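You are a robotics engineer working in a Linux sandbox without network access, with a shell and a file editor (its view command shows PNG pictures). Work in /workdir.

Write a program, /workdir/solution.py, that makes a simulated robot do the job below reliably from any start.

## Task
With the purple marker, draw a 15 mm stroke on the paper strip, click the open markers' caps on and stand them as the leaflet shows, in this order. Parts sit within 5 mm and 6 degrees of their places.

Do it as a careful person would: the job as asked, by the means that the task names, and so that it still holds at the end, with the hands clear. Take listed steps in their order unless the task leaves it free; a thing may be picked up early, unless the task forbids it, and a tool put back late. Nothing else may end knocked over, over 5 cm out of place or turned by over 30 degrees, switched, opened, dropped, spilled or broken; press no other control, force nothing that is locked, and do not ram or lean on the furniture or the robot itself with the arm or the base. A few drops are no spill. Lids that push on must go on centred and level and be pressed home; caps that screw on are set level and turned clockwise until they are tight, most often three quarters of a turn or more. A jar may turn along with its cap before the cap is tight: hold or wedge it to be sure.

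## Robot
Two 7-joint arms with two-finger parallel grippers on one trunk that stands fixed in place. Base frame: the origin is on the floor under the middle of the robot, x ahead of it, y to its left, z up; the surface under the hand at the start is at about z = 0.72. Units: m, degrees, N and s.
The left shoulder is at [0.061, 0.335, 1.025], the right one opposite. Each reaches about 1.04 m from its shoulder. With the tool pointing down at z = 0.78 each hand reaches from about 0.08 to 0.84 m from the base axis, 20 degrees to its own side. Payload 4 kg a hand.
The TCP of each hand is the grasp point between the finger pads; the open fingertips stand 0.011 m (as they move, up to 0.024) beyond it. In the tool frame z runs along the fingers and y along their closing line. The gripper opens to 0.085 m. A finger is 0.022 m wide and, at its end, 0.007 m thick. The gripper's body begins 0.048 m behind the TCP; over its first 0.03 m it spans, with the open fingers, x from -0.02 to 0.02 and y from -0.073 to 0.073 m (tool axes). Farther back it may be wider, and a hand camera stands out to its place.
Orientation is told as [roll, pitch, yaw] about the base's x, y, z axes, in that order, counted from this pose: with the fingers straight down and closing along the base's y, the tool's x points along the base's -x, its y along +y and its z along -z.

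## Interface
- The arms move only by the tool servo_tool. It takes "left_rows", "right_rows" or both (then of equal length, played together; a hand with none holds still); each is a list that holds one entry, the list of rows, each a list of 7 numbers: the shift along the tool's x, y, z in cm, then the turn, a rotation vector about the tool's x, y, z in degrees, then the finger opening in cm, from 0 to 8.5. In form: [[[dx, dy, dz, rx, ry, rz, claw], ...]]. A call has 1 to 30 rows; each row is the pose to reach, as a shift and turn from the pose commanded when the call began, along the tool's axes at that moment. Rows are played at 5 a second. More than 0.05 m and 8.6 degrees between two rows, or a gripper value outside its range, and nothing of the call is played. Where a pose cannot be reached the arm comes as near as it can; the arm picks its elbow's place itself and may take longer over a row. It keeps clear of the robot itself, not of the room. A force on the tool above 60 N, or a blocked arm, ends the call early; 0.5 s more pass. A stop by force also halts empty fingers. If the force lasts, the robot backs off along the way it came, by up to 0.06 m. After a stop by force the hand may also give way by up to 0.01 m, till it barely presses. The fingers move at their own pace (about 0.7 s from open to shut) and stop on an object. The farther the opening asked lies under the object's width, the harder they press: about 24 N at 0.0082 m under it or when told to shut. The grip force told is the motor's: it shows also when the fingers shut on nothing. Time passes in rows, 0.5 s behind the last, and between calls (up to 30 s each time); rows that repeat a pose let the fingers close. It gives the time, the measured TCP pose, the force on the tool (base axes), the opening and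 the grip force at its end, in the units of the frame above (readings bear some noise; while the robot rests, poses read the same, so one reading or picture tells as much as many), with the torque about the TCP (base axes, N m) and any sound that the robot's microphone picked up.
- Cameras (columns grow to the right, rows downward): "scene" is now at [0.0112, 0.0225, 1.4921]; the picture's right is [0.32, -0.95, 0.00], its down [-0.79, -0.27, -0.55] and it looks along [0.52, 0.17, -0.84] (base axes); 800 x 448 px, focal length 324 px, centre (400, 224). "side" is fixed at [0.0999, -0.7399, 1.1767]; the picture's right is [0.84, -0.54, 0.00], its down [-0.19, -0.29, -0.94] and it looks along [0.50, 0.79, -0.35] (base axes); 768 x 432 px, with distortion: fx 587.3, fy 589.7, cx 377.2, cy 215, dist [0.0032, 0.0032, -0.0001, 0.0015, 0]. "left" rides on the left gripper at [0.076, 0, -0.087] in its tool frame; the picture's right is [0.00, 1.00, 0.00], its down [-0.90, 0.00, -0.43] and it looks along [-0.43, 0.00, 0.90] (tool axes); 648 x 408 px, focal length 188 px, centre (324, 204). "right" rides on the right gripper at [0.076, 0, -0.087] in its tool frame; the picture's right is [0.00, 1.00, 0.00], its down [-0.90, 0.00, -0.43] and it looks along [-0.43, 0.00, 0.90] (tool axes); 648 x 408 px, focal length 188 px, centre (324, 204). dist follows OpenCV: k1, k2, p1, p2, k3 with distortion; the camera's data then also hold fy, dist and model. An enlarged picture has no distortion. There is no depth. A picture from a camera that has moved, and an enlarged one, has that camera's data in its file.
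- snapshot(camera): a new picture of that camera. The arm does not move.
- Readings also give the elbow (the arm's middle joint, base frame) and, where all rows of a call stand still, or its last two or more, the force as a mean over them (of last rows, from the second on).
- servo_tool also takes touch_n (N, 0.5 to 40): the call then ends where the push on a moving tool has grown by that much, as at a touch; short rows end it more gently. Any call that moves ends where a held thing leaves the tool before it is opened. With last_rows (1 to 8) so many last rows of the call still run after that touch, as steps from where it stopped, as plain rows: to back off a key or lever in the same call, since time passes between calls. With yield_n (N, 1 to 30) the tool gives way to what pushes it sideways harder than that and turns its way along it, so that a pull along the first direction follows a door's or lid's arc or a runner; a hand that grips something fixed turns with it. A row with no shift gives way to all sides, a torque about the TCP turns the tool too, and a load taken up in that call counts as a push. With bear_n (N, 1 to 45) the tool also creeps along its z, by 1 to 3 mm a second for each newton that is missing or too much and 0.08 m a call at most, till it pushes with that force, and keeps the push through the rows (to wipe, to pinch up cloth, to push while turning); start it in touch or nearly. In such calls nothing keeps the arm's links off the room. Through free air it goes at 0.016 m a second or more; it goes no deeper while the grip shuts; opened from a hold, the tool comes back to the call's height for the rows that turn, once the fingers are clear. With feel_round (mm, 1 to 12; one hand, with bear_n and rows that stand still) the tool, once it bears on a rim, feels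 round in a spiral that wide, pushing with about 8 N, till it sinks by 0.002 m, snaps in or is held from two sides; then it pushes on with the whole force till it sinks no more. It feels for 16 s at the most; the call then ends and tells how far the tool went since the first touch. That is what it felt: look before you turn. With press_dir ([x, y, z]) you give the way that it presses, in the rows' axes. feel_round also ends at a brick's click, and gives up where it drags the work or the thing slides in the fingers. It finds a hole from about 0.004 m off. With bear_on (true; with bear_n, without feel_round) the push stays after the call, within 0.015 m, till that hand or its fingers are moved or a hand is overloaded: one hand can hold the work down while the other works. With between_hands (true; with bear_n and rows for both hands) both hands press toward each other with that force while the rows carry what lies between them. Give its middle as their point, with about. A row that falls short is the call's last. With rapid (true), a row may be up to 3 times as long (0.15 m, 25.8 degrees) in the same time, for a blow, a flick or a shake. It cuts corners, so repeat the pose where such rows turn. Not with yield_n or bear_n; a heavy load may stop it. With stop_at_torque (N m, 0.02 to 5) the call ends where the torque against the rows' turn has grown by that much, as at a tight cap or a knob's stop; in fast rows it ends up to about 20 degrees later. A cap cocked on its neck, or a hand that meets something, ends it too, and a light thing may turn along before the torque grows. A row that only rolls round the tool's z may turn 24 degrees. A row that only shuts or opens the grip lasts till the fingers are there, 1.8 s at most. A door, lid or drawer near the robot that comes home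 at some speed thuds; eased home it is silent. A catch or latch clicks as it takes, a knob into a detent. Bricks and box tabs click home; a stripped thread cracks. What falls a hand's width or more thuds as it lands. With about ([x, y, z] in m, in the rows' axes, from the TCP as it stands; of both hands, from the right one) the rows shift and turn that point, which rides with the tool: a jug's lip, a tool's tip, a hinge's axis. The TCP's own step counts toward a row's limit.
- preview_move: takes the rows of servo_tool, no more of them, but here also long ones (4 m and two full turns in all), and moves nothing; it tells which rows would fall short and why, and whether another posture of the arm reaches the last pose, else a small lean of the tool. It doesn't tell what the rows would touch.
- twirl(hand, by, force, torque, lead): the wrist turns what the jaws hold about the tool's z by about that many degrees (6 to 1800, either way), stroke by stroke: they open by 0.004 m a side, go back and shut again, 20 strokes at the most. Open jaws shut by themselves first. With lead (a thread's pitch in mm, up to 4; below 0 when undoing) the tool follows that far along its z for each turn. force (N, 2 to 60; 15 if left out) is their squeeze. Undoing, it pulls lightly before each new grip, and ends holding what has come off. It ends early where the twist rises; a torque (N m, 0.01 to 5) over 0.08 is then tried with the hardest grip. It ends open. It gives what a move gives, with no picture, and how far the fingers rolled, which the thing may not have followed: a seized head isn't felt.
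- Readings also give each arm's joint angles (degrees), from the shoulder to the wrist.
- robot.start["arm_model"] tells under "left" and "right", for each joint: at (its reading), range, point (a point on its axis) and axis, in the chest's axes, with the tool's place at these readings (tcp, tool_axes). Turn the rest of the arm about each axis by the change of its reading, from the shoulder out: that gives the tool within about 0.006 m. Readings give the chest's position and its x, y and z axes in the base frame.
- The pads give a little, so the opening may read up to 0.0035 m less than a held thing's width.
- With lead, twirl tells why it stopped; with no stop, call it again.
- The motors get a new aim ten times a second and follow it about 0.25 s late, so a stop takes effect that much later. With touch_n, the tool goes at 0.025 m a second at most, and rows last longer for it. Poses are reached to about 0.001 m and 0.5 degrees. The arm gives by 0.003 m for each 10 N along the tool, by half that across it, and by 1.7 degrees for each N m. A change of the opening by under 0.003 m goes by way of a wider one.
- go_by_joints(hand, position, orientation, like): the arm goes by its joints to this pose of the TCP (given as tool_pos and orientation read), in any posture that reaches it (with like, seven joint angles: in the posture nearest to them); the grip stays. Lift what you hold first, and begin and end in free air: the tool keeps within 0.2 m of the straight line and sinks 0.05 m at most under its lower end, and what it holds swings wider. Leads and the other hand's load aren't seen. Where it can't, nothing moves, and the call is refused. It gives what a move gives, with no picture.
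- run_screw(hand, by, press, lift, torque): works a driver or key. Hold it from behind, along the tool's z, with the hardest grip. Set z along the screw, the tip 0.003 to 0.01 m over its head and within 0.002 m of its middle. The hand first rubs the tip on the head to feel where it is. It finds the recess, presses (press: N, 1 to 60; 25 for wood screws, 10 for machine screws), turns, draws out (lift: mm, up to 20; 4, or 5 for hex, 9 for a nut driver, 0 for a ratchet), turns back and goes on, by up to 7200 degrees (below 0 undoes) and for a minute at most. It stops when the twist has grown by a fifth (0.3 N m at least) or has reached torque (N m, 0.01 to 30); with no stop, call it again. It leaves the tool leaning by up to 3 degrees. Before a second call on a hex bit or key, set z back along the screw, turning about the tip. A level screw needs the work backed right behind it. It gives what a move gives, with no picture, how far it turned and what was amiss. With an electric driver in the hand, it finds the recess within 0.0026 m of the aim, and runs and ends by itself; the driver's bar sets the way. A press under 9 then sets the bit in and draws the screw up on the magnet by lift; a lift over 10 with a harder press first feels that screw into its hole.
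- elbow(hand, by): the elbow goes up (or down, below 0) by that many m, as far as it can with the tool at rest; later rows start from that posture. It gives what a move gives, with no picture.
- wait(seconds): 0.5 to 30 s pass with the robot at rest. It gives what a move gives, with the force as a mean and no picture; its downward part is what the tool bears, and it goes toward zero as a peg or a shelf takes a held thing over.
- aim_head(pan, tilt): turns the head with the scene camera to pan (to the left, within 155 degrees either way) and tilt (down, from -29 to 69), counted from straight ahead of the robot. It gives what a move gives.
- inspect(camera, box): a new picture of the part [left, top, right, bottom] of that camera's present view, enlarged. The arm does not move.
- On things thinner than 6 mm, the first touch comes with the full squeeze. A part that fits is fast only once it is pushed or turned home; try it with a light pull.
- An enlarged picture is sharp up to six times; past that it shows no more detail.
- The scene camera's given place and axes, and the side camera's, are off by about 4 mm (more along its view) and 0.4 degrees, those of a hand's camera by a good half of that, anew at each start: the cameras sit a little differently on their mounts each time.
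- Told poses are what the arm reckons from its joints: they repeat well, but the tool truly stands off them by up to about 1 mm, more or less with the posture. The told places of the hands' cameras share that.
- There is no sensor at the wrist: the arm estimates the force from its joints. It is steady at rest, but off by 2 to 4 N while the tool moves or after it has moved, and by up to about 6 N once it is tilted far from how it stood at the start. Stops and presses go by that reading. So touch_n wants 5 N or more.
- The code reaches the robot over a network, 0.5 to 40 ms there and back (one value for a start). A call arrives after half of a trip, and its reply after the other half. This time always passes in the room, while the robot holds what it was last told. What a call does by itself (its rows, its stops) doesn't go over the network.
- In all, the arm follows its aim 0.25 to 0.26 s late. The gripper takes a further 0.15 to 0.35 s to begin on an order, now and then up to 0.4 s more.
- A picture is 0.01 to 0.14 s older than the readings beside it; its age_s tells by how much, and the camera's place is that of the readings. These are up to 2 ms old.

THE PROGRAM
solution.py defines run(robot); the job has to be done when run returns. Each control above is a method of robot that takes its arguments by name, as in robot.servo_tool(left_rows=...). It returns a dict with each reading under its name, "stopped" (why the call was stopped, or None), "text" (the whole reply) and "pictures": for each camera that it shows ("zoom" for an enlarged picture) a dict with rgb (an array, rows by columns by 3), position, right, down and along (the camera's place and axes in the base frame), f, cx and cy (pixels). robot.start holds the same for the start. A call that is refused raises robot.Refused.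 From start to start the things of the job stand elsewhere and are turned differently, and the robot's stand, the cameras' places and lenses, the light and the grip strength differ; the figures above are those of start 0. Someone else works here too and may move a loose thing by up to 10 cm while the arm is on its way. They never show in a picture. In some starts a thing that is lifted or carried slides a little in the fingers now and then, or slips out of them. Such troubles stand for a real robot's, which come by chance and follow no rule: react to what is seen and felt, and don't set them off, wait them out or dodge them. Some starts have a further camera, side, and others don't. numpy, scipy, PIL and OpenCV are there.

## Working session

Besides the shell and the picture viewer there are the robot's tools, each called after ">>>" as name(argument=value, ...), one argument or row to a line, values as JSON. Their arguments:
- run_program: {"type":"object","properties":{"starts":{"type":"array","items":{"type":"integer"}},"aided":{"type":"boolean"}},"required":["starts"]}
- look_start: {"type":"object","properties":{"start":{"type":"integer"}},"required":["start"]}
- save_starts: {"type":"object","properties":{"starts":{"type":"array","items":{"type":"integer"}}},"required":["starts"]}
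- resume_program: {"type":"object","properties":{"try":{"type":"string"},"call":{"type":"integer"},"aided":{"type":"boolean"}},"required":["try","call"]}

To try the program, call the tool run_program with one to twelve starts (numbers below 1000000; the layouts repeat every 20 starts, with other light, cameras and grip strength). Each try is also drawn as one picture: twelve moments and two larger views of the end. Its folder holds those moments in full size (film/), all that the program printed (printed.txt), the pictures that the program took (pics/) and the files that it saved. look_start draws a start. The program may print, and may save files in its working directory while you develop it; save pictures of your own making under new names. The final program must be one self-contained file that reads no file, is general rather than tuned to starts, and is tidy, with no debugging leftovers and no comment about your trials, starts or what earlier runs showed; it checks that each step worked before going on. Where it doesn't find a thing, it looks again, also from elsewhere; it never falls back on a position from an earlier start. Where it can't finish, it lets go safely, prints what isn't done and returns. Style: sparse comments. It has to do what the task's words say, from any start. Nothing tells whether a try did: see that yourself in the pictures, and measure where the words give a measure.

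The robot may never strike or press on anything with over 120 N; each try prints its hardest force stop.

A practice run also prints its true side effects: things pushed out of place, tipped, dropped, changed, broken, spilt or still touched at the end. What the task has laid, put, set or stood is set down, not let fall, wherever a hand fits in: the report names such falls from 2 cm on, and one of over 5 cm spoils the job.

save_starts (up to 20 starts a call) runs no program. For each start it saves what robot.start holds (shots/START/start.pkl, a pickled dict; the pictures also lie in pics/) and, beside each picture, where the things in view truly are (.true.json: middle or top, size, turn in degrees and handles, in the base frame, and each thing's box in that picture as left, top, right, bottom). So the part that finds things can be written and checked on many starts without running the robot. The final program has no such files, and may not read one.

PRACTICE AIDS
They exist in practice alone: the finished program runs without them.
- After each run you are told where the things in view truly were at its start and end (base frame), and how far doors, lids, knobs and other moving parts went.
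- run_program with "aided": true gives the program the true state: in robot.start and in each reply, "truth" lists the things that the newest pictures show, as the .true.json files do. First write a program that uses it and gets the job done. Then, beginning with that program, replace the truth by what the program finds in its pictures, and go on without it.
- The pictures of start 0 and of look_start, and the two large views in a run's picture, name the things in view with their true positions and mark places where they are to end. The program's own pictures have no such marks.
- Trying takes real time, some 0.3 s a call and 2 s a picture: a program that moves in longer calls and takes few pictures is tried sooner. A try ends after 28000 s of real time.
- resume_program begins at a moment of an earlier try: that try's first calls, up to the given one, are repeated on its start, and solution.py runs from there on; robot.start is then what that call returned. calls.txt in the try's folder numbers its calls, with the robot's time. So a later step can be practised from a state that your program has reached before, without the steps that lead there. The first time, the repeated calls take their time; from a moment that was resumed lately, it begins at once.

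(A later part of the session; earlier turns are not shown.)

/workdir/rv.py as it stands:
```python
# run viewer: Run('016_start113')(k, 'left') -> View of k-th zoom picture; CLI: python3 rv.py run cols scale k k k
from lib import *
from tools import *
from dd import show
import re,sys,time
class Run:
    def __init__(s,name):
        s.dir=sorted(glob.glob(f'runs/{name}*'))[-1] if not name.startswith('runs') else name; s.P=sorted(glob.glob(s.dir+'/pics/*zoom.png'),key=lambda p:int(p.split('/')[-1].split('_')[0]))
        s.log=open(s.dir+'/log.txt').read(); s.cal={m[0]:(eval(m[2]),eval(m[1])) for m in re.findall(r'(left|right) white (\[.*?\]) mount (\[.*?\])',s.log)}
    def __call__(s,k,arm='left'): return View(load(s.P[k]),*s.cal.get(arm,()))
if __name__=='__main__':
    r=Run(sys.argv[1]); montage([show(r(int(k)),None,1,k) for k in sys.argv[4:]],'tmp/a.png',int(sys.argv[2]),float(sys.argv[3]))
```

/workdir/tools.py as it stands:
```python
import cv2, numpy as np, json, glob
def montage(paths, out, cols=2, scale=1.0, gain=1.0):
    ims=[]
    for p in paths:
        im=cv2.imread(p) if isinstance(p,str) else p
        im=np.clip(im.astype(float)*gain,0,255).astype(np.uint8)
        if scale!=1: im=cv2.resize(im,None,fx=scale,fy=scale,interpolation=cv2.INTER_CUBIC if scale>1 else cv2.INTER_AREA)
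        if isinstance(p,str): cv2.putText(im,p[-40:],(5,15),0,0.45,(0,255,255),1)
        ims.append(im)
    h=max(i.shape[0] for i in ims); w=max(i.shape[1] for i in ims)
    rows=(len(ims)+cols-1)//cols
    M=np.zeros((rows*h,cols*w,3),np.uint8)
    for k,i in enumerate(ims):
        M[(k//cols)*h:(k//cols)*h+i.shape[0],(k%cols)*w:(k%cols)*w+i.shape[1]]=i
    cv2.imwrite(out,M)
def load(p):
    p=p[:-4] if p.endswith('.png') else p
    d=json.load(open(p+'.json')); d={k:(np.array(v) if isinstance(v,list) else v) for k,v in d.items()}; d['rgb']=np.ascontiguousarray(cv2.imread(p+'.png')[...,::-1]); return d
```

>>> run_program(
  starts=[200,201,202,203,204,205,206,207,208,209],
)

```text
start 200: the program ran to its end; ended at 609 s after 348 calls; force stops 0; side effects: none; picture: runs/018_start200/film.png
truly, at the start (base frame, m): purple marker middle [0.485, -0.075, 0.738], turned -93.0 degrees; paper strip middle [0.625, 0.073, 0.724], its own corners [[0.476, 0.118, 0.722], [0.477, 0.024, 0.736], [0.774, 0.028, 0.733], [0.773, 0.123, 0.721]], 100% lying open; bamboo stand middle [0.54, 0.195, 0.743], turned -87.0 degrees; yellow marker middle [0.479, -0.168, 0.738], turned -93.0 degrees; orange marker middle [0.488, -0.013, 0.738], turned -93.0 degrees; pink marker middle [0.475, -0.23, 0.738], turned -94.0 degrees; lime marker middle [0.481, -0.137, 0.738], turned -94.0 degrees; teal marker middle [0.487, -0.044, 0.738], turned -94.0 degrees; brown marker middle [0.477, -0.197, 0.738], turned -93.0 degrees; grey marker middle [0.483, -0.106, 0.738], turned -93.0 degrees; yellow marker cap middle [0.516, 0.468, 0.745], turned -94.0 degrees; orange marker cap middle [0.557, 0.423, 0.745], turned -94.0 degrees; pink marker cap middle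 [0.521, 0.551, 0.745], turned -94.0 degrees; purple marker cap middle [0.563, 0.507, 0.745], turned -94.0 degrees; lime marker cap middle [0.514, 0.426, 0.745], turned -94.0 degrees; teal marker cap middle [0.565, 0.549, 0.745], turned -94.0 degrees
truly, at the end (base frame, m): purple marker middle [0.572, 0.134, 0.794], turned 31.0 degrees; paper strip middle [0.625, 0.073, 0.724], its own corners [[0.476, 0.118, 0.722], [0.477, 0.024, 0.736], [0.774, 0.028, 0.733], [0.773, 0.123, 0.721]], 100% lying open; bamboo stand middle [0.54, 0.195, 0.743], turned -87.0 degrees; yellow marker middle [0.567, 0.26, 0.794], turned 31.0 degrees; orange marker middle [0.569, 0.218, 0.794], turned -19.0 degrees; pink marker middle [0.57, 0.175, 0.794], turned 8.0 degrees; lime marker middle [0.521, 0.257, 0.794], turned 8.0 degrees; teal marker middle [0.523, 0.215, 0.794], turned 9.0 degrees; brown marker middle [0.524, 0.173, 0.794], turned -34.0 degrees; grey marker middle [0.526, 0.132, 0.794], turned -15.0 degrees; yellow marker cap middle [0.567, 0.26, 0.849], turned -94.0 degrees; orange marker cap middle [0.569, 0.218, 0.849], turned -94.0 degrees; pink marker cap middle [0.57, 0.175, 0.849], turned -94.0 degrees; purple marker cap middle [0.572, 0.134, 0.849], turned -94.0 degrees; lime marker cap middle [0.521, 0.257, 0.849], turned -94.0 degrees; teal marker cap middle [0.523, 0.215, 0.849], turned -95.0 degrees
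[True, True, True, True, True, True, True, True]

start 201: the program ran to its end; ended at 212 s after 121 calls; force stops 0; side effects: none; picture: runs/018_start201/film.png
truly, at the start (base frame, m): purple marker middle [0.566, -0.268, 0.738], turned -94.0 degrees; paper strip middle [0.725, -0.128, 0.724], its own corners [[0.576, -0.082, 0.722], [0.578, -0.175, 0.739], [0.869, -0.168, 0.747], [0.872, -0.077, 0.727]], 100% lying open; bamboo stand middle [0.624, 0.001, 0.743], turned 99.0 degrees; yellow marker middle [0.558, -0.361, 0.738], turned -94.0 degrees; orange marker middle [0.57, -0.206, 0.738], turned -94.0 degrees; pink marker middle [0.554, -0.423, 0.738], turned -95.0 degrees; lime marker middle [0.561, -0.33, 0.738], turned -95.0 degrees; teal marker middle [0.568, -0.237, 0.738], turned -95.0 degrees; brown marker middle [0.556, -0.39, 0.738], turned -94.0 degrees; grey marker middle [0.563, -0.299, 0.738], turned -94.0 degrees; yellow marker cap middle [0.606, 0.274, 0.745], turned -94.0 degrees; orange marker cap middle [0.647, 0.228, 0.745], turned -94.0 degrees; pink marker cap middle [0.613, 0.357, 0.745], turned -94.0 degrees; purple marker cap middle [0.653, 0.312, 0.745], turned -94.0 degrees; lime marker cap middle [0.603, 0.232, 0.745], turned -94.0 degrees; teal marker cap middle [0.657, 0.354, 0.745], turned -94.0 degrees
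truly, at the end (base frame, m): purple marker middle [0.585, 0.059, 0.794], turned 28.0 degrees; paper strip middle [0.725, -0.128, 0.724], its own corners [[0.576, -0.082, 0.722], [0.578, -0.175, 0.739], [0.869, -0.168, 0.747], [0.872, -0.077, 0.727]], 100% lying open; bamboo stand middle [0.624, 0.001, 0.743], turned 99.0 degrees; yellow marker middle [0.558, -0.362, 0.738], turned -94.0 degrees; orange marker middle [0.57, -0.208, 0.738], turned -94.0 degrees; pink marker middle [0.553, -0.424, 0.738], turned -94.0 degrees; lime marker middle [0.56, -0.331, 0.738], turned -94.0 degrees; teal marker middle [0.568, -0.239, 0.738], turned -94.0 degrees; brown marker middle [0.556, -0.393, 0.738], turned -94.0 degrees; grey marker middle [0.563, -0.3, 0.738], turned -94.0 degrees; yellow marker cap middle [0.606, 0.274, 0.745], turned -94.0 degrees; orange marker cap middle [0.647, 0.228, 0.745], turned -94.0 degrees; pink marker cap middle [0.613, 0.357, 0.745], turned -94.0 degrees; purple marker cap middle [0.585, 0.059, 0.849], turned -95.0 degrees; lime marker cap middle [0.603, 0.232, 0.745], turned -94.0 degrees; teal marker cap middle [0.657, 0.354, 0.745], turned -94.0 degrees
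yellow: the yellow cap is not where it was; looking again
yellow: the yellow cap is not where it was; looking again
yellow: the yellow cap is not where it was; looking again
yellow: the yellow cap is not where it was; looking again
yellow: the yellow cap is not where it was; looking again
yellow: the yellow cap is not where it was; looking again
giving up on the yellow marker

start 202: the program ran to its end; ended at 620 s after 357 calls; force stops 0; side effects: none; picture: runs/018_start202/film.png
truly, at the start (base frame, m): purple marker middle [0.528, -0.128, 0.738], turned -94.0 degrees; paper strip middle [0.676, 0.077, 0.724], its own corners [[0.53, 0.13, 0.722], [0.526, 0.036, 0.735], [0.822, 0.029, 0.746], [0.826, 0.119, 0.72]], 100% lying open; bamboo stand middle [0.615, 0.212, 0.743], turned 173.0 degrees; yellow marker middle [0.522, -0.221, 0.738], turned -94.0 degrees; orange marker middle [0.532, -0.066, 0.738], turned -94.0 degrees; pink marker middle [0.518, -0.283, 0.738], turned -94.0 degrees; lime marker middle [0.524, -0.19, 0.738], turned -94.0 degrees; teal marker middle [0.53, -0.097, 0.738], turned -94.0 degrees; brown marker middle [0.52, -0.25, 0.738], turned -94.0 degrees; grey marker middle [0.526, -0.159, 0.738], turned -94.0 degrees; yellow marker cap middle [0.562, 0.414, 0.745], turned -94.0 degrees; orange marker cap middle [0.603, 0.369, 0.745], turned -94.0 degrees; pink marker cap middle [0.568, 0.498, 0.745], turned -94.0 degrees; purple marker cap middle [0.609, 0.453, 0.745], turned -94.0 degrees; lime marker cap middle [0.56, 0.372, 0.745], turned -94.0 degrees; teal marker cap middle [0.612, 0.495, 0.745], turned -94.0 degrees
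truly, at the end (base frame, m): purple marker middle [0.549, 0.191, 0.794], turned 31.0 degrees; paper strip middle [0.676, 0.077, 0.724], its own corners [[0.53, 0.13, 0.722], [0.526, 0.036, 0.735], [0.822, 0.029, 0.746], [0.827, 0.119, 0.72]], 100% lying open; bamboo stand middle [0.615, 0.212, 0.743], turned 173.0 degrees; yellow marker middle [0.674, 0.175, 0.794], turned 38.0 degrees; orange marker middle [0.633, 0.18, 0.794], turned -19.0 degrees; pink marker middle [0.591, 0.186, 0.794], turned 8.0 degrees; lime marker middle [0.68, 0.221, 0.794], turned 7.0 degrees; teal marker middle [0.639, 0.226, 0.794], turned 8.0 degrees; brown marker middle [0.596, 0.232, 0.794], turned -40.0 degrees; grey marker middle [0.555, 0.237, 0.794], turned -15.0 degrees; yellow marker cap middle [0.674, 0.175, 0.85], turned -95.0 degrees; orange marker cap middle [0.633, 0.18, 0.85], turned -95.0 degrees; pink marker cap middle [0.59, 0.186, 0.849], turned -95.0 degrees; purple marker cap middle [0.548, 0.191, 0.849], turned -94.0 degrees; lime marker cap middle [0.68, 0.221, 0.85], turned -94.0 degrees; teal marker cap middle [0.638, 0.226, 0.85], turned -95.0 degrees
[True, True, True, True, True, True, True, True]

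start 203: the program ran to its end; ended at 204 s after 121 calls; force stops 0; side effects: none; picture: runs/018_start203/film.png
truly, at the start (base frame, m): purple marker middle [0.539, -0.126, 0.738], turned -89.0 degrees; paper strip middle [0.676, 0.023, 0.726], its own corners [[0.526, 0.066, 0.723], [0.529, -0.026, 0.744], [0.826, -0.02, 0.734], [0.822, 0.075, 0.72]], 100% lying open; bamboo stand middle [0.656, 0.123, 0.745], turned -52.0 degrees; yellow marker middle [0.54, -0.219, 0.738], turned -89.0 degrees; orange marker middle [0.539, -0.064, 0.738], turned -89.0 degrees; pink marker middle [0.541, -0.281, 0.738], turned -89.0 degrees; lime marker middle [0.54, -0.188, 0.738], turned -89.0 degrees; teal marker middle [0.539, -0.095, 0.738], turned -89.0 degrees; brown marker middle [0.541, -0.248, 0.738], turned -89.0 degrees; grey marker middle [0.54, -0.157, 0.738], turned -89.0 degrees; yellow marker cap middle [0.532, 0.417, 0.745], turned -89.0 degrees; orange marker cap middle [0.577, 0.376, 0.745], turned -89.0 degrees; pink marker cap middle [0.531, 0.501, 0.745], turned -89.0 degrees; purple marker cap middle [0.576, 0.46, 0.745], turned -89.0 degrees; lime marker cap middle [0.533, 0.375, 0.745], turned -89.0 degrees; teal marker cap middle [0.575, 0.502, 0.745], turned -89.0 degrees
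truly, at the end (base frame, m): purple marker middle [0.716, 0.092, 0.796], turned 34.0 degrees; paper strip middle [0.676, 0.023, 0.726], its own corners [[0.526, 0.066, 0.723], [0.529, -0.026, 0.744], [0.826, -0.02, 0.734], [0.823, 0.075, 0.72]], 100% lying open; bamboo stand middle [0.656, 0.123, 0.745], turned -52.0 degrees; yellow marker middle [0.54, -0.219, 0.738], turned -89.0 degrees; orange marker middle [0.539, -0.064, 0.738], turned -89.0 degrees; pink marker middle [0.541, -0.281, 0.738], turned -89.0 degrees; lime marker middle [0.54, -0.188, 0.738], turned -89.0 degrees; teal marker middle [0.539, -0.095, 0.738], turned -89.0 degrees; brown marker middle [0.541, -0.249, 0.738], turned -89.0 degrees; grey marker middle [0.54, -0.157, 0.738], turned -89.0 degrees; yellow marker cap middle [0.532, 0.417, 0.745], turned -89.0 degrees; orange marker cap middle [0.577, 0.376, 0.745], turned -89.0 degrees; pink marker cap middle [0.531, 0.501, 0.745], turned -89.0 degrees; purple marker cap middle [0.716, 0.093, 0.851], turned -87.0 degrees; lime marker cap middle [0.533, 0.375, 0.745], turned -89.0 degrees; teal marker cap middle [0.575, 0.502, 0.745], turned -89.0 degrees
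yellow: the yellow cap is not where it was; looking again
yellow: the yellow cap is not where it was; looking again
yellow: the yellow cap is not where it was; looking again
yellow: the yellow cap is not where it was; looking again
yellow: the yellow cap is not where it was; looking again
yellow: the yellow cap is not where it was; looking again
giving up on the yellow marker

start 204: the program ran to its end; ended at 79 s after 41 calls; force stops 0; side effects: set purple is still touched; picture: runs/018_start204/film.png
truly, at the start (base frame, m): purple marker middle [0.512, -0.195, 0.738], turned -93.0 degrees; paper strip middle [0.675, -0.027, 0.724], its own corners [[0.526, 0.019, 0.72], [0.527, -0.074, 0.738], [0.824, -0.072, 0.733], [0.823, 0.023, 0.72]], 100% lying open; bamboo stand middle [0.635, 0.141, 0.745], turned 50.0 degrees; yellow marker middle [0.508, -0.288, 0.738], turned -93.0 degrees; orange marker middle [0.515, -0.133, 0.738], turned -93.0 degrees; pink marker middle [0.505, -0.35, 0.738], turned -93.0 degrees; lime marker middle [0.51, -0.257, 0.738], turned -93.0 degrees; teal marker middle [0.514, -0.164, 0.738], turned -93.0 degrees; brown marker middle [0.507, -0.318, 0.738], turned -93.0 degrees; grey marker middle [0.511, -0.226, 0.738], turned -93.0 degrees; yellow marker cap middle [0.535, 0.348, 0.745], turned -93.0 degrees; orange marker cap middle [0.578, 0.304, 0.745], turned -93.0 degrees; pink marker cap middle [0.539, 0.431, 0.745], turned -93.0 degrees; purple marker cap middle [0.581, 0.387, 0.745], turned -93.0 degrees; lime marker cap middle [0.534, 0.306, 0.745], turned -93.0 degrees; teal marker cap middle [0.583, 0.429, 0.745], turned -93.0 degrees
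truly, at the end (base frame, m): purple marker middle [0.454, -0.241, 1.003], turned -61.0 degrees; paper strip middle [0.675, -0.027, 0.724], its own corners [[0.526, 0.019, 0.72], [0.527, -0.074, 0.738], [0.824, -0.072, 0.733], [0.823, 0.023, 0.72]], 100% lying open; bamboo stand middle [0.635, 0.141, 0.745], turned 50.0 degrees; yellow marker middle [0.508, -0.288, 0.738], turned -93.0 degrees; orange marker middle [0.515, -0.133, 0.738], turned -93.0 degrees; pink marker middle [0.505, -0.35, 0.738], turned -93.0 degrees; lime marker middle [0.51, -0.257, 0.738], turned -93.0 degrees; teal marker middle [0.514, -0.164, 0.738], turned -93.0 degrees; brown marker middle [0.507, -0.318, 0.738], turned -93.0 degrees; grey marker middle [0.511, -0.226, 0.738], turned -93.0 degrees; yellow marker cap middle [0.535, 0.348, 0.745], turned -93.0 degrees; orange marker cap middle [0.578, 0.304, 0.745], turned -93.0 degrees; pink marker cap middle [0.539, 0.431, 0.745], turned -93.0 degrees; purple marker cap middle [0.581, 0.387, 0.745], turned -93.0 degrees; lime marker cap middle [0.534, 0.306, 0.745], turned -93.0 degrees; teal marker cap middle [0.583, 0.429, 0.745], turned -93.0 degrees
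purple: the right arm did not get there: out of reach; looking again
the right arm did not get there: out of reach

start 205: the program ran to its end; ended at 104 s after 62 calls; force stops 0; side effects: set purple is still touched; picture: runs/018_start205/film.png
truly, at the start (base frame, m): purple marker middle [0.508, -0.132, 0.738], turned -92.0 degrees; paper strip middle [0.675, 0.023, 0.724], its own corners [[0.526, 0.069, 0.72], [0.527, -0.024, 0.738], [0.824, -0.022, 0.733], [0.823, 0.073, 0.72]], 100% lying open; bamboo stand middle [0.561, 0.176, 0.743], turned 109.0 degrees; yellow marker middle [0.505, -0.225, 0.738], turned -92.0 degrees; orange marker middle [0.511, -0.07, 0.738], turned -92.0 degrees; pink marker middle [0.502, -0.287, 0.738], turned -92.0 degrees; lime marker middle [0.506, -0.194, 0.738], turned -92.0 degrees; teal marker middle [0.51, -0.101, 0.738], turned -92.0 degrees; brown marker middle [0.503, -0.255, 0.738], turned -92.0 degrees; grey marker middle [0.507, -0.163, 0.738], turned -92.0 degrees; yellow marker cap middle [0.529, 0.411, 0.745], turned -92.0 degrees; orange marker cap middle [0.571, 0.367, 0.745], turned -92.0 degrees; pink marker cap middle [0.532, 0.495, 0.745], turned -92.0 degrees; purple marker cap middle [0.574, 0.451, 0.745], turned -92.0 degrees; lime marker cap middle [0.527, 0.369, 0.745], turned -92.0 degrees; teal marker cap middle [0.576, 0.493, 0.745], turned -92.0 degrees
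truly, at the end (base frame, m): purple marker middle [0.453, -0.242, 1.002], turned -61.0 degrees; paper strip middle [0.686, 0.008, 0.724], its own corners [[0.537, 0.053, 0.72], [0.539, -0.04, 0.738], [0.836, -0.035, 0.733], [0.834, 0.06, 0.72]], 100% lying open; bamboo stand middle [0.561, 0.176, 0.743], turned 109.0 degrees; yellow marker middle [0.505, -0.225, 0.738], turned -92.0 degrees; orange marker middle [0.511, -0.07, 0.738], turned -92.0 degrees; pink marker middle [0.502, -0.287, 0.738], turned -92.0 degrees; lime marker middle [0.506, -0.194, 0.738], turned -92.0 degrees; teal marker middle [0.51, -0.101, 0.738], turned -92.0 degrees; brown marker middle [0.503, -0.255, 0.738], turned -92.0 degrees; grey marker middle [0.507, -0.163, 0.738], turned -92.0 degrees; yellow marker cap middle [0.529, 0.411, 0.745], turned -92.0 degrees; orange marker cap middle [0.571, 0.367, 0.745], turned -92.0 degrees; pink marker cap middle [0.532, 0.495, 0.745], turned -92.0 degrees; purple marker cap middle [0.574, 0.451, 0.745], turned -92.0 degrees; lime marker cap middle [0.527, 0.369, 0.745], turned -92.0 degrees; teal marker cap middle [0.576, 0.493, 0.745], turned -92.0 degrees
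purple: the right arm did not get there: out of reach; looking again
the right arm did not get there: out of reach

start 206: the program ran to its end; ended at 628 s after 366 calls; force stops 0; side effects: none; picture: runs/018_start206/film.png
truly, at the start (base frame, m): purple marker middle [0.529, -0.279, 0.738], turned -90.0 degrees; paper strip middle [0.675, -0.078, 0.728], its own corners [[0.526, -0.034, 0.724], [0.536, -0.114, 0.769], [0.824, -0.12, 0.742], [0.821, -0.026, 0.724]], 96% lying open; bamboo stand middle [0.628, -0.004, 0.743], turned 104.0 degrees; yellow marker middle [0.528, -0.372, 0.738], turned -90.0 degrees; orange marker middle [0.529, -0.217, 0.738], turned -90.0 degrees; pink marker middle [0.528, -0.434, 0.738], turned -90.0 degrees; lime marker middle [0.529, -0.341, 0.738], turned -90.0 degrees; teal marker middle [0.529, -0.248, 0.738], turned -90.0 degrees; brown marker middle [0.528, -0.402, 0.738], turned -90.0 degrees; grey marker middle [0.529, -0.31, 0.738], turned -90.0 degrees; yellow marker cap middle [0.529, 0.264, 0.745], turned -90.0 degrees; orange marker cap middle [0.573, 0.222, 0.745], turned -90.0 degrees; pink marker cap middle [0.53, 0.348, 0.745], turned -90.0 degrees; purple marker cap middle [0.573, 0.306, 0.745], turned -90.0 degrees; lime marker cap middle [0.529, 0.222, 0.745], turned -90.0 degrees; teal marker cap middle [0.574, 0.348, 0.745], turned -90.0 degrees
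truly, at the end (base frame, m): purple marker middle [0.585, 0.05, 0.794], turned 33.0 degrees; paper strip middle [0.673, -0.081, 0.729], its own corners [[0.525, -0.042, 0.737], [0.539, -0.135, 0.752], [0.819, -0.122, 0.751], [0.819, -0.031, 0.723]], 95% lying open; bamboo stand middle [0.629, -0.003, 0.743], turned 105.0 degrees; yellow marker middle [0.618, -0.071, 0.794], turned 33.0 degrees; orange marker middle [0.606, -0.03, 0.794], turned -16.0 degrees; pink marker middle [0.595, 0.009, 0.794], turned 9.0 degrees; lime marker middle [0.661, -0.059, 0.794], turned 10.0 degrees; teal marker middle [0.65, -0.019, 0.794], turned 9.0 degrees; brown marker middle [0.639, 0.021, 0.794], turned -36.0 degrees; grey marker middle [0.628, 0.062, 0.794], turned -28.0 degrees; yellow marker cap middle [0.617, -0.071, 0.849], turned -87.0 degrees; orange marker cap middle [0.605, -0.031, 0.849], turned -89.0 degrees; pink marker cap middle [0.594, 0.009, 0.849], turned -89.0 degrees; purple marker cap middle [0.584, 0.05, 0.849], turned -88.0 degrees; lime marker cap middle [0.66, -0.059, 0.85], turned -89.0 degrees; teal marker cap middle [0.649, -0.019, 0.85], turned -90.0 degrees
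[True, False, True, True, True, True, True, True]

start 207: the program ran to its end; ended at 78 s after 41 calls; force stops 0; side effects: set purple is still touched; picture: runs/018_start207/film.png
truly, at the start (base frame, m): purple marker middle [0.572, -0.124, 0.738], turned -86.0 degrees; paper strip middle [0.675, 0.023, 0.724], its own corners [[0.526, 0.069, 0.72], [0.527, -0.024, 0.738], [0.824, -0.022, 0.733], [0.823, 0.073, 0.72]], 100% lying open; bamboo stand middle [0.629, 0.192, 0.745], turned -174.0 degrees; yellow marker middle [0.578, -0.217, 0.738], turned -86.0 degrees; orange marker middle [0.568, -0.062, 0.738], turned -86.0 degrees; pink marker middle [0.582, -0.279, 0.738], turned -86.0 degrees; lime marker middle [0.576, -0.186, 0.738], turned -86.0 degrees; teal marker middle [0.57, -0.093, 0.738], turned -86.0 degrees; brown marker middle [0.58, -0.246, 0.738], turned -86.0 degrees; grey marker middle [0.574, -0.155, 0.738], turned -86.0 degrees; yellow marker cap middle [0.537, 0.418, 0.745], turned -86.0 degrees; orange marker cap middle [0.583, 0.379, 0.745], turned -86.0 degrees; pink marker cap middle [0.532, 0.502, 0.745], turned -86.0 degrees; purple marker cap middle [0.578, 0.463, 0.745], turned -86.0 degrees; lime marker cap middle [0.539, 0.376, 0.745], turned -86.0 degrees; teal marker cap middle [0.576, 0.505, 0.745], turned -86.0 degrees
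truly, at the end (base frame, m): purple marker middle [0.452, -0.242, 1.002], turned -62.0 degrees; paper strip middle [0.675, 0.023, 0.724], its own corners [[0.526, 0.068, 0.72], [0.527, -0.024, 0.738], [0.824, -0.022, 0.733], [0.823, 0.073, 0.72]], 100% lying open; bamboo stand middle [0.629, 0.192, 0.745], turned -174.0 degrees; yellow marker middle [0.578, -0.217, 0.738], turned -86.0 degrees; orange marker middle [0.568, -0.062, 0.738], turned -86.0 degrees; pink marker middle [0.582, -0.279, 0.738], turned -86.0 degrees; lime marker middle [0.576, -0.186, 0.738], turned -86.0 degrees; teal marker middle [0.57, -0.093, 0.738], turned -86.0 degrees; brown marker middle [0.58, -0.246, 0.738], turned -86.0 degrees; grey marker middle [0.574, -0.155, 0.738], turned -86.0 degrees; yellow marker cap middle [0.537, 0.418, 0.745], turned -86.0 degrees; orange marker cap middle [0.583, 0.379, 0.745], turned -86.0 degrees; pink marker cap middle [0.532, 0.502, 0.745], turned -86.0 degrees; purple marker cap middle [0.578, 0.463, 0.745], turned -86.0 degrees; lime marker cap middle [0.539, 0.376, 0.745], turned -86.0 degrees; teal marker cap middle [0.576, 0.505, 0.745], turned -86.0 degrees
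purple: the right arm did not get there: out of reach; looking again
the right arm did not get there: out of reach

start 208: the program ran to its end; ended at 225 s after 135 calls; force stops 0; side effects: none; picture: runs/018_start208/film.png
truly, at the start (base frame, m): purple marker middle [0.442, -0.237, 0.738], turned -90.0 degrees; paper strip middle [0.575, -0.077, 0.724], its own corners [[0.426, -0.032, 0.722], [0.427, -0.126, 0.735], [0.724, -0.122, 0.732], [0.723, -0.027, 0.721]], 100% lying open; bamboo stand middle [0.467, 0.002, 0.743], turned -137.0 degrees; yellow marker middle [0.442, -0.33, 0.738], turned -90.0 degrees; orange marker middle [0.443, -0.175, 0.738], turned -90.0 degrees; pink marker middle [0.442, -0.392, 0.738], turned -90.0 degrees; lime marker middle [0.442, -0.299, 0.738], turned -90.0 degrees; teal marker middle [0.443, -0.206, 0.738], turned -90.0 degrees; brown marker middle [0.442, -0.359, 0.738], turned -90.0 degrees; grey marker middle [0.442, -0.268, 0.738], turned -90.0 degrees; yellow marker cap middle [0.444, 0.306, 0.745], turned -90.0 degrees; orange marker cap middle [0.487, 0.264, 0.745], turned -90.0 degrees; pink marker cap middle [0.444, 0.39, 0.745], turned -90.0 degrees; purple marker cap middle [0.488, 0.348, 0.745], turned -90.0 degrees; lime marker cap middle [0.443, 0.264, 0.745], turned -90.0 degrees; teal marker cap middle [0.488, 0.39, 0.745], turned -90.0 degrees
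truly, at the end (base frame, m): purple marker middle [0.441, -0.061, 0.794], turned 33.0 degrees; paper strip middle [0.575, -0.078, 0.724], its own corners [[0.426, -0.032, 0.722], [0.427, -0.126, 0.735], [0.724, -0.122, 0.732], [0.723, -0.027, 0.721]], 100% lying open; bamboo stand middle [0.467, 0.002, 0.743], turned -137.0 degrees; yellow marker middle [0.442, -0.33, 0.738], turned -90.0 degrees; orange marker middle [0.443, -0.175, 0.738], turned -90.0 degrees; pink marker middle [0.442, -0.392, 0.738], turned -90.0 degrees; lime marker middle [0.442, -0.299, 0.738], turned -90.0 degrees; teal marker middle [0.443, -0.206, 0.738], turned -90.0 degrees; brown marker middle [0.442, -0.36, 0.738], turned -90.0 degrees; grey marker middle [0.442, -0.268, 0.738], turned -90.0 degrees; yellow marker cap middle [0.444, 0.306, 0.745], turned -90.0 degrees; orange marker cap middle [0.487, 0.264, 0.745], turned -90.0 degrees; pink marker cap middle [0.444, 0.39, 0.745], turned -90.0 degrees; purple marker cap middle [0.441, -0.061, 0.849], turned -89.0 degrees; lime marker cap middle [0.443, 0.264, 0.745], turned -90.0 degrees; teal marker cap middle [0.488, 0.39, 0.745], turned -90.0 degrees
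yellow: the yellow cap is not where it was; looking again
yellow: the yellow cap is not where it was; looking again
yellow: the yellow cap is not where it was; looking again
yellow: the yellow cap is not where it was; looking again
yellow: the yellow cap is not where it was; looking again
yellow: the yellow cap is not where it was; looking again
giving up on the yellow marker

start 209: the program ran to its end; ended at 219 s after 128 calls; force stops 0; side effects: none; picture: runs/018_start209/film.png
truly, at the start (base frame, m): purple marker middle [0.593, -0.213, 0.738], turned -91.0 degrees; paper strip middle [0.715, -0.023, 0.724], its own corners [[0.569, 0.031, 0.722], [0.565, -0.063, 0.735], [0.861, -0.067, 0.75], [0.866, 0.02, 0.72]], 100% lying open; bamboo stand middle [0.691, 0.163, 0.745], turned -9.0 degrees; yellow marker middle [0.591, -0.306, 0.738], turned -91.0 degrees; orange marker middle [0.594, -0.151, 0.738], turned -91.0 degrees; pink marker middle [0.59, -0.368, 0.738], turned -91.0 degrees; lime marker middle [0.592, -0.275, 0.738], turned -91.0 degrees; teal marker middle [0.594, -0.182, 0.738], turned -91.0 degrees; brown marker middle [0.591, -0.335, 0.738], turned -91.0 degrees; grey marker middle [0.593, -0.244, 0.738], turned -91.0 degrees; yellow marker cap middle [0.601, 0.331, 0.745], turned -91.0 degrees; orange marker cap middle [0.645, 0.288, 0.745], turned -91.0 degrees; pink marker cap middle [0.603, 0.415, 0.745], turned -91.0 degrees; purple marker cap middle [0.646, 0.372, 0.745], turned -91.0 degrees; lime marker cap middle [0.601, 0.289, 0.745], turned -91.0 degrees; teal marker cap middle [0.647, 0.414, 0.745], turned -91.0 degrees
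truly, at the end (base frame, m): purple marker middle [0.757, 0.183, 0.796], turned 32.0 degrees; paper strip middle [0.714, -0.025, 0.724], its own corners [[0.567, 0.026, 0.722], [0.565, -0.068, 0.735], [0.86, -0.066, 0.75], [0.864, 0.02, 0.72]], 99% lying open; bamboo stand middle [0.691, 0.163, 0.745], turned -9.0 degrees; yellow marker middle [0.591, -0.306, 0.738], turned -91.0 degrees; orange marker middle [0.594, -0.151, 0.738], turned -91.0 degrees; pink marker middle [0.59, -0.368, 0.738], turned -91.0 degrees; lime marker middle [0.592, -0.275, 0.738], turned -91.0 degrees; teal marker middle [0.594, -0.182, 0.738], turned -91.0 degrees; brown marker middle [0.591, -0.335, 0.738], turned -91.0 degrees; grey marker middle [0.593, -0.244, 0.738], turned -91.0 degrees; yellow marker cap middle [0.601, 0.331, 0.745], turned -91.0 degrees; orange marker cap middle [0.645, 0.288, 0.745], turned -91.0 degrees; pink marker cap middle [0.603, 0.415, 0.745], turned -91.0 degrees; purple marker cap middle [0.756, 0.183, 0.851], turned -91.0 degrees; lime marker cap middle [0.601, 0.289, 0.745], turned -91.0 degrees; teal marker cap middle [0.647, 0.414, 0.745], turned -91.0 degrees
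yellow: the yellow cap is not where it was; looking again
yellow: the yellow cap is not where it was; looking again
yellow: the yellow cap is not where it was; looking again
yellow: the yellow cap is not where it was; looking again
yellow: the yellow cap is not where it was; looking again
yellow: the yellow cap is not where it was; looking again
giving up on the yellow marker
```

```bash
cd /workdir && for s in 201 203 208 209; do echo == $s; grep -E "mount|yellow cap" runs/018_start$s/log.txt | sed 's/white.*mount.*//' | head -8 | cut -c1-200; done; for s in 204 205 207; do echo == $s; grep -v -E "  marker |cap \[|white" runs/018_start$s/log.txt | tail -n +3 | cut -c1-220; done
```

```text
== 201
003/p0 left mount [-0.2 -1.   4.2] 0.6326
005/p1 left 
008/p2 right mount [ 0.7 -0.2  3.2] 0.6014
010/p3 right 
043/p14 yellow cap [0.7] [604.5 274.7 728. ]
045/p15 yellow cap [0.62] [605.  273.8 728. ]
075/p22 yellow cap [0.63] [605.1 274.3 728. ]
077/p23 yellow cap close [605.2 274.1 728. ] 0.6539 0.7442 orange 0.5943
== 203
003/p0 left mount [-1.2 -0.6  2.8] 0.6029
005/p1 left 
008/p2 right mount [-2.   0.7  2.6] 0.6613
010/p3 right 
043/p14 yellow cap [0.65] [532.4 417.8 728. ]
045/p15 yellow cap [0.61] [533.  416.9 728. ]
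075/p22 yellow cap [0.61] [532.7 417.5 728. ]
077/p23 yellow cap close [531.8 418.  728. ] 0.5819 0.7242 lime 0.7159
== 208
003/p0 left mount [1.9 0.5 1.7] 0.6869
005/p1 left 
008/p2 right mount [ 0.2  0.2 -1.4] 0.7027
010/p3 right 
057/p18 yellow cap [0.72] [442.8 307.3 728. ]
059/p19 yellow cap [0.63] [443.1 307.  728. ]
089/p26 yellow cap [0.63] [443.2 306.7 728. ]
091/p27 yellow cap close [442.7 307.6 728. ] 0.6451 0.7355 orange 0.5747
== 209
003/p0 left mount [-2.   0.8 -1.5] 0.7215
005/p1 left 
008/p2 right mount [-0.7 -1.7  1.1] 0.6376
010/p3 right 
050/p16 yellow cap [0.67] [600.8 331.7 728. ]
052/p17 yellow cap [0.61] [601.1 331.3 728. ]
082/p24 yellow cap [0.61] [601.1 331.5 728. ]
084/p25 yellow cap close [601.3 331.4 728. ] 0.6465 0.7444 orange 0.561
== 204
012/p4 empty stand [635.  140.2 766.8  49.1] [0.62, 0.51, 0.43, 0.42, 0.46, 0.4, 0.41, 0.36, 0.46, 0.39]
014/p5 empty stand [635.2 140.2 766.3  49.1] [0.63, 0.48, 0.47, 0.36, 0.4, 0.39, 0.39, 0.35, 0.45, 0.34, 0.31, 0.29, 0.34, 0.27]
014/p5 dots {'purple': 0, 'yellow': 3, 'orange': 2, 'pink': 1, 'lime': 7, 'teal': 6, 'brown': 5, 'grey': 4} [0.12, 0.31, 0.2, 0.11, 0.17, 0.38, 0.14, 0.08]
021/p8 purple marker close [ 512.1 -195.7  738.4   -2.6] 0.7376 purple 0.112
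024/p8 right gap 0.0152
027/p9 stand [635.3 140.3 766.3  49.1] 0.6298 0.7285
029/p10 paper [678. -30. 721.   0.] 0.9964
031/p11 paper [674. -30. 721.   0.] 0.9949
032/p11 stroke [669. -10. 721.] -100 0.03995 321
035/p12 draw grip ([-56.4  -0.1  19.2] [ 0.997  0.    -0.081]) 0.5651 bare 1
037/p12 right not arrived [0.4 1.  5.3] [14.1, 62.1, 2.3, 75.8, -74.7, 48.4, -56.6]
037/p12 SETBACK purple the right arm did not get there: out of reach
041/p12 right not arrived [ 0.2 -1.5 -5.7] [27.8, 0.7, 10.4, 115.7, 8.0, 44.8, -22.0]
== 205
012/p4 empty stand [560.7 174.  765.5 108.9] [0.66, 0.54, 0.5, 0.41]
014/p5 empty stand [560.2 174.2 765.4 109.1] [0.64, 0.49, 0.47, 0.37, 0.4, 0.39, 0.45, 0.34, 0.37, 0.31, 0.35, 0.28, 0.29, 0.24]
014/p5 dots {'purple': 0, 'yellow': 3, 'orange': 2, 'pink': 1, 'lime': 7, 'teal': 6, 'brown': 5, 'grey': 4} [0.08, 0.54, 0.25, 0.09, 0.28, 0.46, 0.13, 0.07]
021/p8 purple marker close [ 507.4 -131.9  738.2   -2.2] 0.7338 purple 0.1134
024/p8 right gap 0.0151
027/p9 stand [560.4 174.1 765.4 109.1] 0.6384 0.6645
029/p10 paper [678.  18. 721.   0.] 0.983
031/p11 paper [678.  18. 721.   0.] 0.9878
032/p11 stroke [668.  38. 721.] -100 0.04301 299
035/p12 draw grip ([-58.2  -0.   14.3] [ 1.    -0.     0.023]) 0.5059 bare 1
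040/p13 ink tint [-5.8 26.1 73.9  0.2] [[ 11  61  30  43 396]]
040/p13 drawn 0.002 0.00895
042/p14 draw grip ([-58.2  -0.1  13.5] [ 1.    -0.     0.031]) 0.5035 bare 1
047/p15 ink tint [-6.6 66.2 81.4  0.2] [[ 11  50  24  54 438]
 [  0  74  23  40 292]]
047/p15 drawn 0.0035 0.0117
049/p16 draw grip ([-58.3  -0.1  13.6] [1.    0.    0.027]) 0.5234 bare 1
054/p17 ink tint [-6.  71.4 84.   0.2] [[ 16  54  27  53 435]
 [  0  66  18  52 376]
 [  0 117   6  11  41]]
054/p17 drawn 0.005 0.01145
056/p18 draw grip ([-58.3  -0.   13.4] [1.   0.   0.03]) 0.5054 bare 1
058/p18 right not arrived [1.2 0.4 4.5] [23.0, 62.5, 7.4, 70.2, -69.1, 46.0, -70.0]
058/p18 SETBACK purple the right arm did not get there: out of reach
062/p18 right not arrived [ 0.3 -2.3 -6.4] [32.1, 0.5, 15.5, 116.2, 7.0, 44.3, -20.8]
== 207
012/p4 empty stand [ 629.7  191.8  767.  -173.6] [0.65, 0.52, 0.49, 0.39, 0.48, 0.4]
014/p5 empty stand [ 630.2  191.7  767.  -173.7] [0.64, 0.46, 0.46, 0.44, 0.48, 0.36, 0.46, 0.34, 0.37, 0.37, 0.39, 0.34, 0.35, 0.31]
014/p5 dots {'purple': 0, 'yellow': 3, 'orange': 2, 'pink': 1, 'lime': 7, 'teal': 6, 'brown': 5, 'grey': 4} [0.13, 0.46, 0.3, 0.11, 0.2, 0.41, 0.11, 0.05]
021/p8 purple marker close [ 572.2 -123.3  738.9    3.8] 0.7563 purple 0.1214
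024/p8 right gap 0.0152
027/p9 stand [ 630.1  191.6  766.9 -173.7] 0.6464 0.6491
029/p10 paper [678.  20. 721.   0.] 0.9851
031/p11 paper [676.  20. 721.   0.] 0.9825
032/p11 stroke [606.  40. 721.] -115 0.04024 300
035/p12 draw grip ([-56.6   0.1  24.3] [ 0.991  0.    -0.134]) 0.5532 bare 1
037/p12 right not arrived [1.1 2.7 6.1] [20.5, 56.6, -2.3, 97.4, -115.1, 35.8, -28.4]
037/p12 SETBACK purple the right arm did not get there: out of reach
041/p12 right not arrived [-0.7 -0.9 -5.6] [23.1, 0.7, 5.3, 115.7, 8.5, 44.8, -23.1]
```

```bash
cd /workdir && for s in 200 201 202 203 206 208 209; do echo == $s; grep -E "draw|ink|stroke|SETBACK" runs/018_start$s/log.txt | grep -v "yellow cap" | cut -c1-150; done; python3 - <<'E'
from rv import *
ims=[]
for n,ks in (('205',(12,13,17)),('204',(12,)),('201',(23,)),('203',(23,))):
    r=Run('018_start'+n)
    for k in ks: ims.append(cv2.imread(r.P[k]))
montage(ims,'tmp/a.png',3,0.62)
E
```

```text
== 200
014/p5 dots {'purple': 0, 'yellow': 3, 'orange': 2, 'pink': 1, 'lime': 7, 'teal': 6, 'brown': 5, 'grey': 4} [0.11, 0.3, 0.2, 0.1, 0.11, 0.27, 0.08, 0.
017/p6  marker [ 474.  -229.4  738.5   -3.8] 0.76 pink 0.13
019/p7  marker [ 473.4 -229.   738.7   -3.6] 0.73 pink 0.07
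032/p11 stroke [633.  88. 721.] -100 0.04459 202
035/p12 draw grip ([-58.7   0.1  14.9] [ 1.    -0.     0.024]) 0.4806 bare 1
040/p13 ink tint [-3.6 50.4 73.4  0.1] [[ 29  39  12  69 569]]
040/p13 drawn 0.002 0.01545
043/p14 pink cap [0.5, 0.25] [519.5 549.1 728. ]
045/p15 pink cap [0.53] [520.1 550.5 728. ]
075/p22 pink cap [0.49] [520.3 550.2 728. ]
084/p24  marker [ 473.3 -229.3  738.6   -3.6] 0.73 pink 0.05
115/p32 pink cap [0.5] [520.3 550.3 728. ]
124/p34  marker [ 473.6 -229.3  738.6   -3.6] 0.74 pink 0.07
153/p41 pink cap [0.51] [520.4 550.6 728. ]
155/p42 pink cap close [520.9 550.5 728. ] 0.5181 0.6656 pink 0.168
162/p43  marker [ 473.5 -229.8  738.5   -3.6] 0.73 pink 0.06
164/p44 pink marker close [ 474.9 -230.   738.7   -3.5] 0.7096 pink 0.03255
183/p48 pink hole [540.5 194.3 765.5 -88.2] 0.5584 0.7345 ([-44.9   0.4 135.1] [ 0.345  0.    -0.939]) 0.4786 off [-1.1 -0.3 10.8]
188/p49 pink stands [-1.1 -0.   0. ] 0.5199 pink
347/p88 pink stands [ 0.8 -0.7  0. ] 0.5011 pink
== 201
014/p5 dots {'purple': 0, 'yellow': 3, 'orange': 2, 'pink': 1, 'lime': 7, 'teal': 6, 'brown': 5, 'grey': 4} [0.09, 0.44, 0.24, 0.09, 0.2, 0.42, 0.1, 0
017/p6  marker [ 551.5 -424.5  738.4   -4.4] 0.79 pink 0.18
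019/p7  marker [ 551.7 -424.   738.2   -4.6] 0.79 pink 0.12
032/p11 stroke [ 721. -110.  721.] -100 0.04134 278
035/p12 draw grip ([-58.5   0.1  14.8] [1.    0.    0.018]) 0.4994 bare 1
040/p13 ink tint [-6.5 54.8 74.7  0.2] [[ 38  39  11  70 592]]
040/p13 drawn 0.002 0.0157
043/p14 pink cap [0.54, 0.41] [611.9 358.1 728. ]
045/p15 pink cap [0.51] [611.5 358.  728. ]
075/p22 pink cap [0.5] [611.9 358.3 728. ]
083/p24 pink cap [0.5] [611.6 358.1 728. ]
091/p26 pink cap [0.5] [611.4 358.  728. ]
099/p28 pink cap [0.5] [611.5 358.2 728. ]
107/p30 pink cap [0.5] [611.5 358.4 728. ]
115/p32 pink cap [0.5] [611.5 358.  728. ]
== 202
014/p5 dots {'purple': 0, 'yellow': 3, 'orange': 2, 'pink': 1, 'lime': 7, 'teal': 6, 'brown': 5, 'grey': 4} [0.09, 0.44, 0.26, 0.12, 0.2, 0.4, 0.11, 0
017/p6  marker [ 517.5 -283.2  738.3   -4. ] 0.78 pink 0.13
019/p7  marker [ 517.3 -283.2  738.5   -4. ] 0.75 pink 0.08
032/p11 stroke [716.   93.6 721. ] -115 0.04074 275
035/p12 draw grip ([-58.3  -0.   14.5] [1.    0.    0.016]) 0.4597 bare 1
040/p13 ink tint [-3.4 46.5 72.9  0.1] [[ 32  41  10  67 522]]
040/p13 drawn 0.002 0.01495
043/p14 pink cap [0.5, 0.3] [566.3 498.1 728. ]
045/p15 pink cap [0.47] [566.7 498.  728. ]
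077/p23 pink cap [0.46] [566.7 498.  728. ]
086/p25  marker [ 517.3 -283.6  738.5   -4.1] 0.76 pink 0.05
115/p32 pink cap [0.47] [567.  497.8 728. ]
124/p34  marker [ 517.1 -283.6  739.    -3.9] 0.77 pink 0.06
155/p42 pink cap [0.47] [566.8 498.  728. ]
157/p43 pink cap close [567.6 498.5 728. ] 0.5234 0.6684 pink 0.1654
164/p44  marker [ 517.2 -284.2  738.4   -4. ] 0.76 pink 0.07
166/p45 pink marker close [ 517.1 -284.   738.1   -3.8] 0.7225 pink 0.04502
185/p49 pink hole [614.7 212.1 765.5 173.1] 0.6291 0.7812 ([-44.    0.8 138.5] [ 0.331  0.    -0.944]) 0.5381 off [-2.1 -0.7  7.3]
190/p50 pink stands [-0.7  0.3  0. ] 0.4921 pink
356/p92 pink stands [-0.3 -0.5  0. ] 0.4577 pink
== 203
014/p5 dots {'purple': 0, 'yellow': 3, 'orange': 2, 'pink': 1, 'lime': 7, 'teal': 6, 'brown': 5, 'grey': 4} [0.15, 0.17, 0.17, 0.11, 0.11, 0.32, 0.11,
017/p6  marker [ 540.4 -280.9  738.3    0.6] 0.78 pink 0.13
019/p7  marker [ 540.8 -280.8  738.6    0.6] 0.77 pink 0.09
032/p11 stroke [564.  40. 721.] -85 0.03773 146
035/p12 draw grip ([-58.6  -0.2  12.9] [ 1.    -0.     0.025]) 0.4539 bare 1
040/p13 ink tint [-2.9 46.5 64.3  0.1] [[ 42  36  11  72 574]]
040/p13 drawn 0.002 0.0162
043/p14 pink cap [0.44] [531.2 501.6 728. ]
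045/p15 pink cap [0.44] [531.7 502.2 728. ]
075/p22 pink cap [0.44] [531.7 502.4 728. ]
083/p24 pink cap [0.44] [531.7 502.3 728. ]
091/p26 pink cap [0.45] [531.7 502.4 728. ]
099/p28 pink cap [0.44] [531.8 502.3 728. ]
107/p30 pink cap [0.45] [531.6 502.3 728. ]
115/p32 pink cap [0.43] [531.8 502.1 728. ]
== 206
014/p5 dots {'purple': 0, 'yellow': 3, 'orange': 2, 'pink': 1, 'lime': 7, 'teal': 6, 'brown': 5, 'grey': 4} [0.1, 0.35, 0.18, 0.08, 0.18, 0.43, 0.08, 
017/p6  marker [ 527.1 -433.9  738.5   -0.2] 0.73 pink 0.15
019/p7  marker [ 527.  -434.4  739.    -0.2] 0.72 pink 0.14
032/p11 stroke [747. -58. 721.] -100 0.04446 71
035/p12 draw grip ([-57.1   0.2  14.2] [ 1.    -0.     0.023]) 0.43 bare 1
040/p13 ink tint [-4.2 32.3 64.4  0.1] [[ 30  36  12  57 433]
040/p13 drawn 0.002 0.01245
042/p14 draw grip ([-57.2   0.1  14.5] [ 1.    -0.     0.028]) 0.4438 bare 1
047/p15 ink tint [-4.1 62.8 72.6  0.1] [[ 19  31  22  74 957]]
047/p15 drawn 0.0035 0.0167
050/p16 pink cap [0.47] [530.9 347.8 728. ]
052/p17 pink cap [0.47] [530.2 348.8 728. ]
082/p24 pink cap [0.46] [529.9 348.6 728. ]
091/p26  marker [ 527.1 -434.5  739.    -0.3] 0.73 pink 0.13
125/p35 pink cap [0.47] [530.1 348.7 728. ]
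134/p37  marker [ 526.9 -434.9  738.5   -0.2] 0.72 pink 0.13
163/p44 pink cap [0.47] [530.1 348.5 728. ]
165/p45 pink cap close [529.9 347.9 728. ] 0.4818 0.661 pink 0.1442
172/p46  marker [ 526.9 -435.1  738.8   -0.2] 0.73 pink 0.13
174/p47 pink marker close [ 527.2 -436.   738.4   -0.2] 0.6823 pink 0.1055
193/p51 pink hole [629.7  -2.8 765.  105.3] 0.5851 0.7955 ([-45.   -0.1 135.5] [ 0.349 -0.    -0.937]) 0.5645 off [ 0.   1.1 10.7]
198/p52 pink stands [-2.  -0.9  0. ] 0.4659 pink
365/p94 pink stands [-2.  -0.2  0. ] 0.3901 pink
== 208
014/p5 dots {'purple': 0, 'yellow': 3, 'orange': 2, 'pink': 1, 'lime': 7, 'teal': 6, 'brown': 5, 'grey': 4} [0.11, 0.31, 0.23, 0.19, 0.13, 0.31, 0.2, 
017/p6  marker [ 444.1 -391.1  738.5    0.1] 0.71 pink 0.18
019/p7  marker [ 443.2 -390.9  739.6    0.2] 0.73 pink 0.13
032/p11 stroke [588. -58. 721.] -100 0.04069 320
035/p12 draw grip ([-57.2  -0.   14. ] [1.    0.    0.022]) 0.465 bare 1
040/p13 ink tint [-3.4 34.8 64.4  0.1] [[ 34  44  14  61 481]]
040/p13 drawn 0.002 0.01345
042/p14 draw grip ([-56.3   0.1  19.5] [ 1.     0.    -0.004]) 0.4715 bare 1
047/p15 ink tint [ -3.2  63.9 107.6   0.2] [[ 32  44  15  61 527]]
047/p15 drawn 0.0035 0.01345
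049/p16 draw grip ([-56.3   0.1  20.1] [ 1.     0.    -0.008]) 0.4714 bare 1
054/p17 ink tint [ -3.4  97.7 128.    0.2] [[ 30  43  17  64 768]]
054/p17 drawn 0.005 0.0142
057/p18 pink cap [0.55] [442.9 391.7 728. ]
059/p19 pink cap [0.51] [443.3 391.7 728. ]
089/p26 pink cap [0.5] [443.6 391.4 728. ]
097/p28 pink cap [0.51] [443.4 391.5 728. ]
105/p30 pink cap [0.52] [443.  391.6 728. ]
113/p32 pink cap [0.49] [443.7 391.6 728. ]
121/p34 pink cap [0.51] [443.2 391.9 728. ]
129/p36 pink cap [0.5] [443.4 391.6 728. ]
== 209
014/p5 dots {'purple': 0, 'yellow': 3, 'orange': 2, 'pink': 1, 'lime': 7, 'teal': 6, 'brown': 5, 'grey': 4} [0.13, 0.18, 0.15, 0.09, 0.14, 0.36, 0.11,
017/p6  marker [ 588.3 -366.6  738.5   -0.8] 0.79 pink 0.12
019/p7  marker [ 588.7 -367.1  738.4   -0.9] 0.8 pink 0.04
032/p11 stroke [608.  -2. 721.] -100 0.05939 255
035/p12 draw grip ([-57.8   0.   12.7] [ 0.999 -0.     0.035]) 0.4797 bare 1
040/p13 ink tint [-3.6 32.7 66.8  0.1] [[ 21  35  14  14 126]
040/p13 drawn 0.002 0.0037
042/p14 draw grip ([-57.9   0.   12.7] [ 0.999 -0.     0.037]) 0.4797 bare 1
047/p15 ink tint [-3.6 65.2 92.3  0.2] [[ 14  33  24  69 736]]
047/p15 drawn 0.0035 0.01545
050/p16 pink cap [0.48, 0.39] [602.8 416.  728. ]
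052/p17 pink cap [0.48] [602.7 415.6 728. ]
082/p24 pink cap [0.47] [602.6 415.6 728. ]
090/p26 pink cap [0.48] [602.6 415.5 728. ]
098/p28 pink cap [0.48] [602.5 415.8 728. ]
106/p30 pink cap [0.48] [602.7 415.7 728. ]
114/p32 pink cap [0.47] [602.7 415.8 728. ]
122/p34 pink cap [0.48] [603.  415.8 728. ]
```

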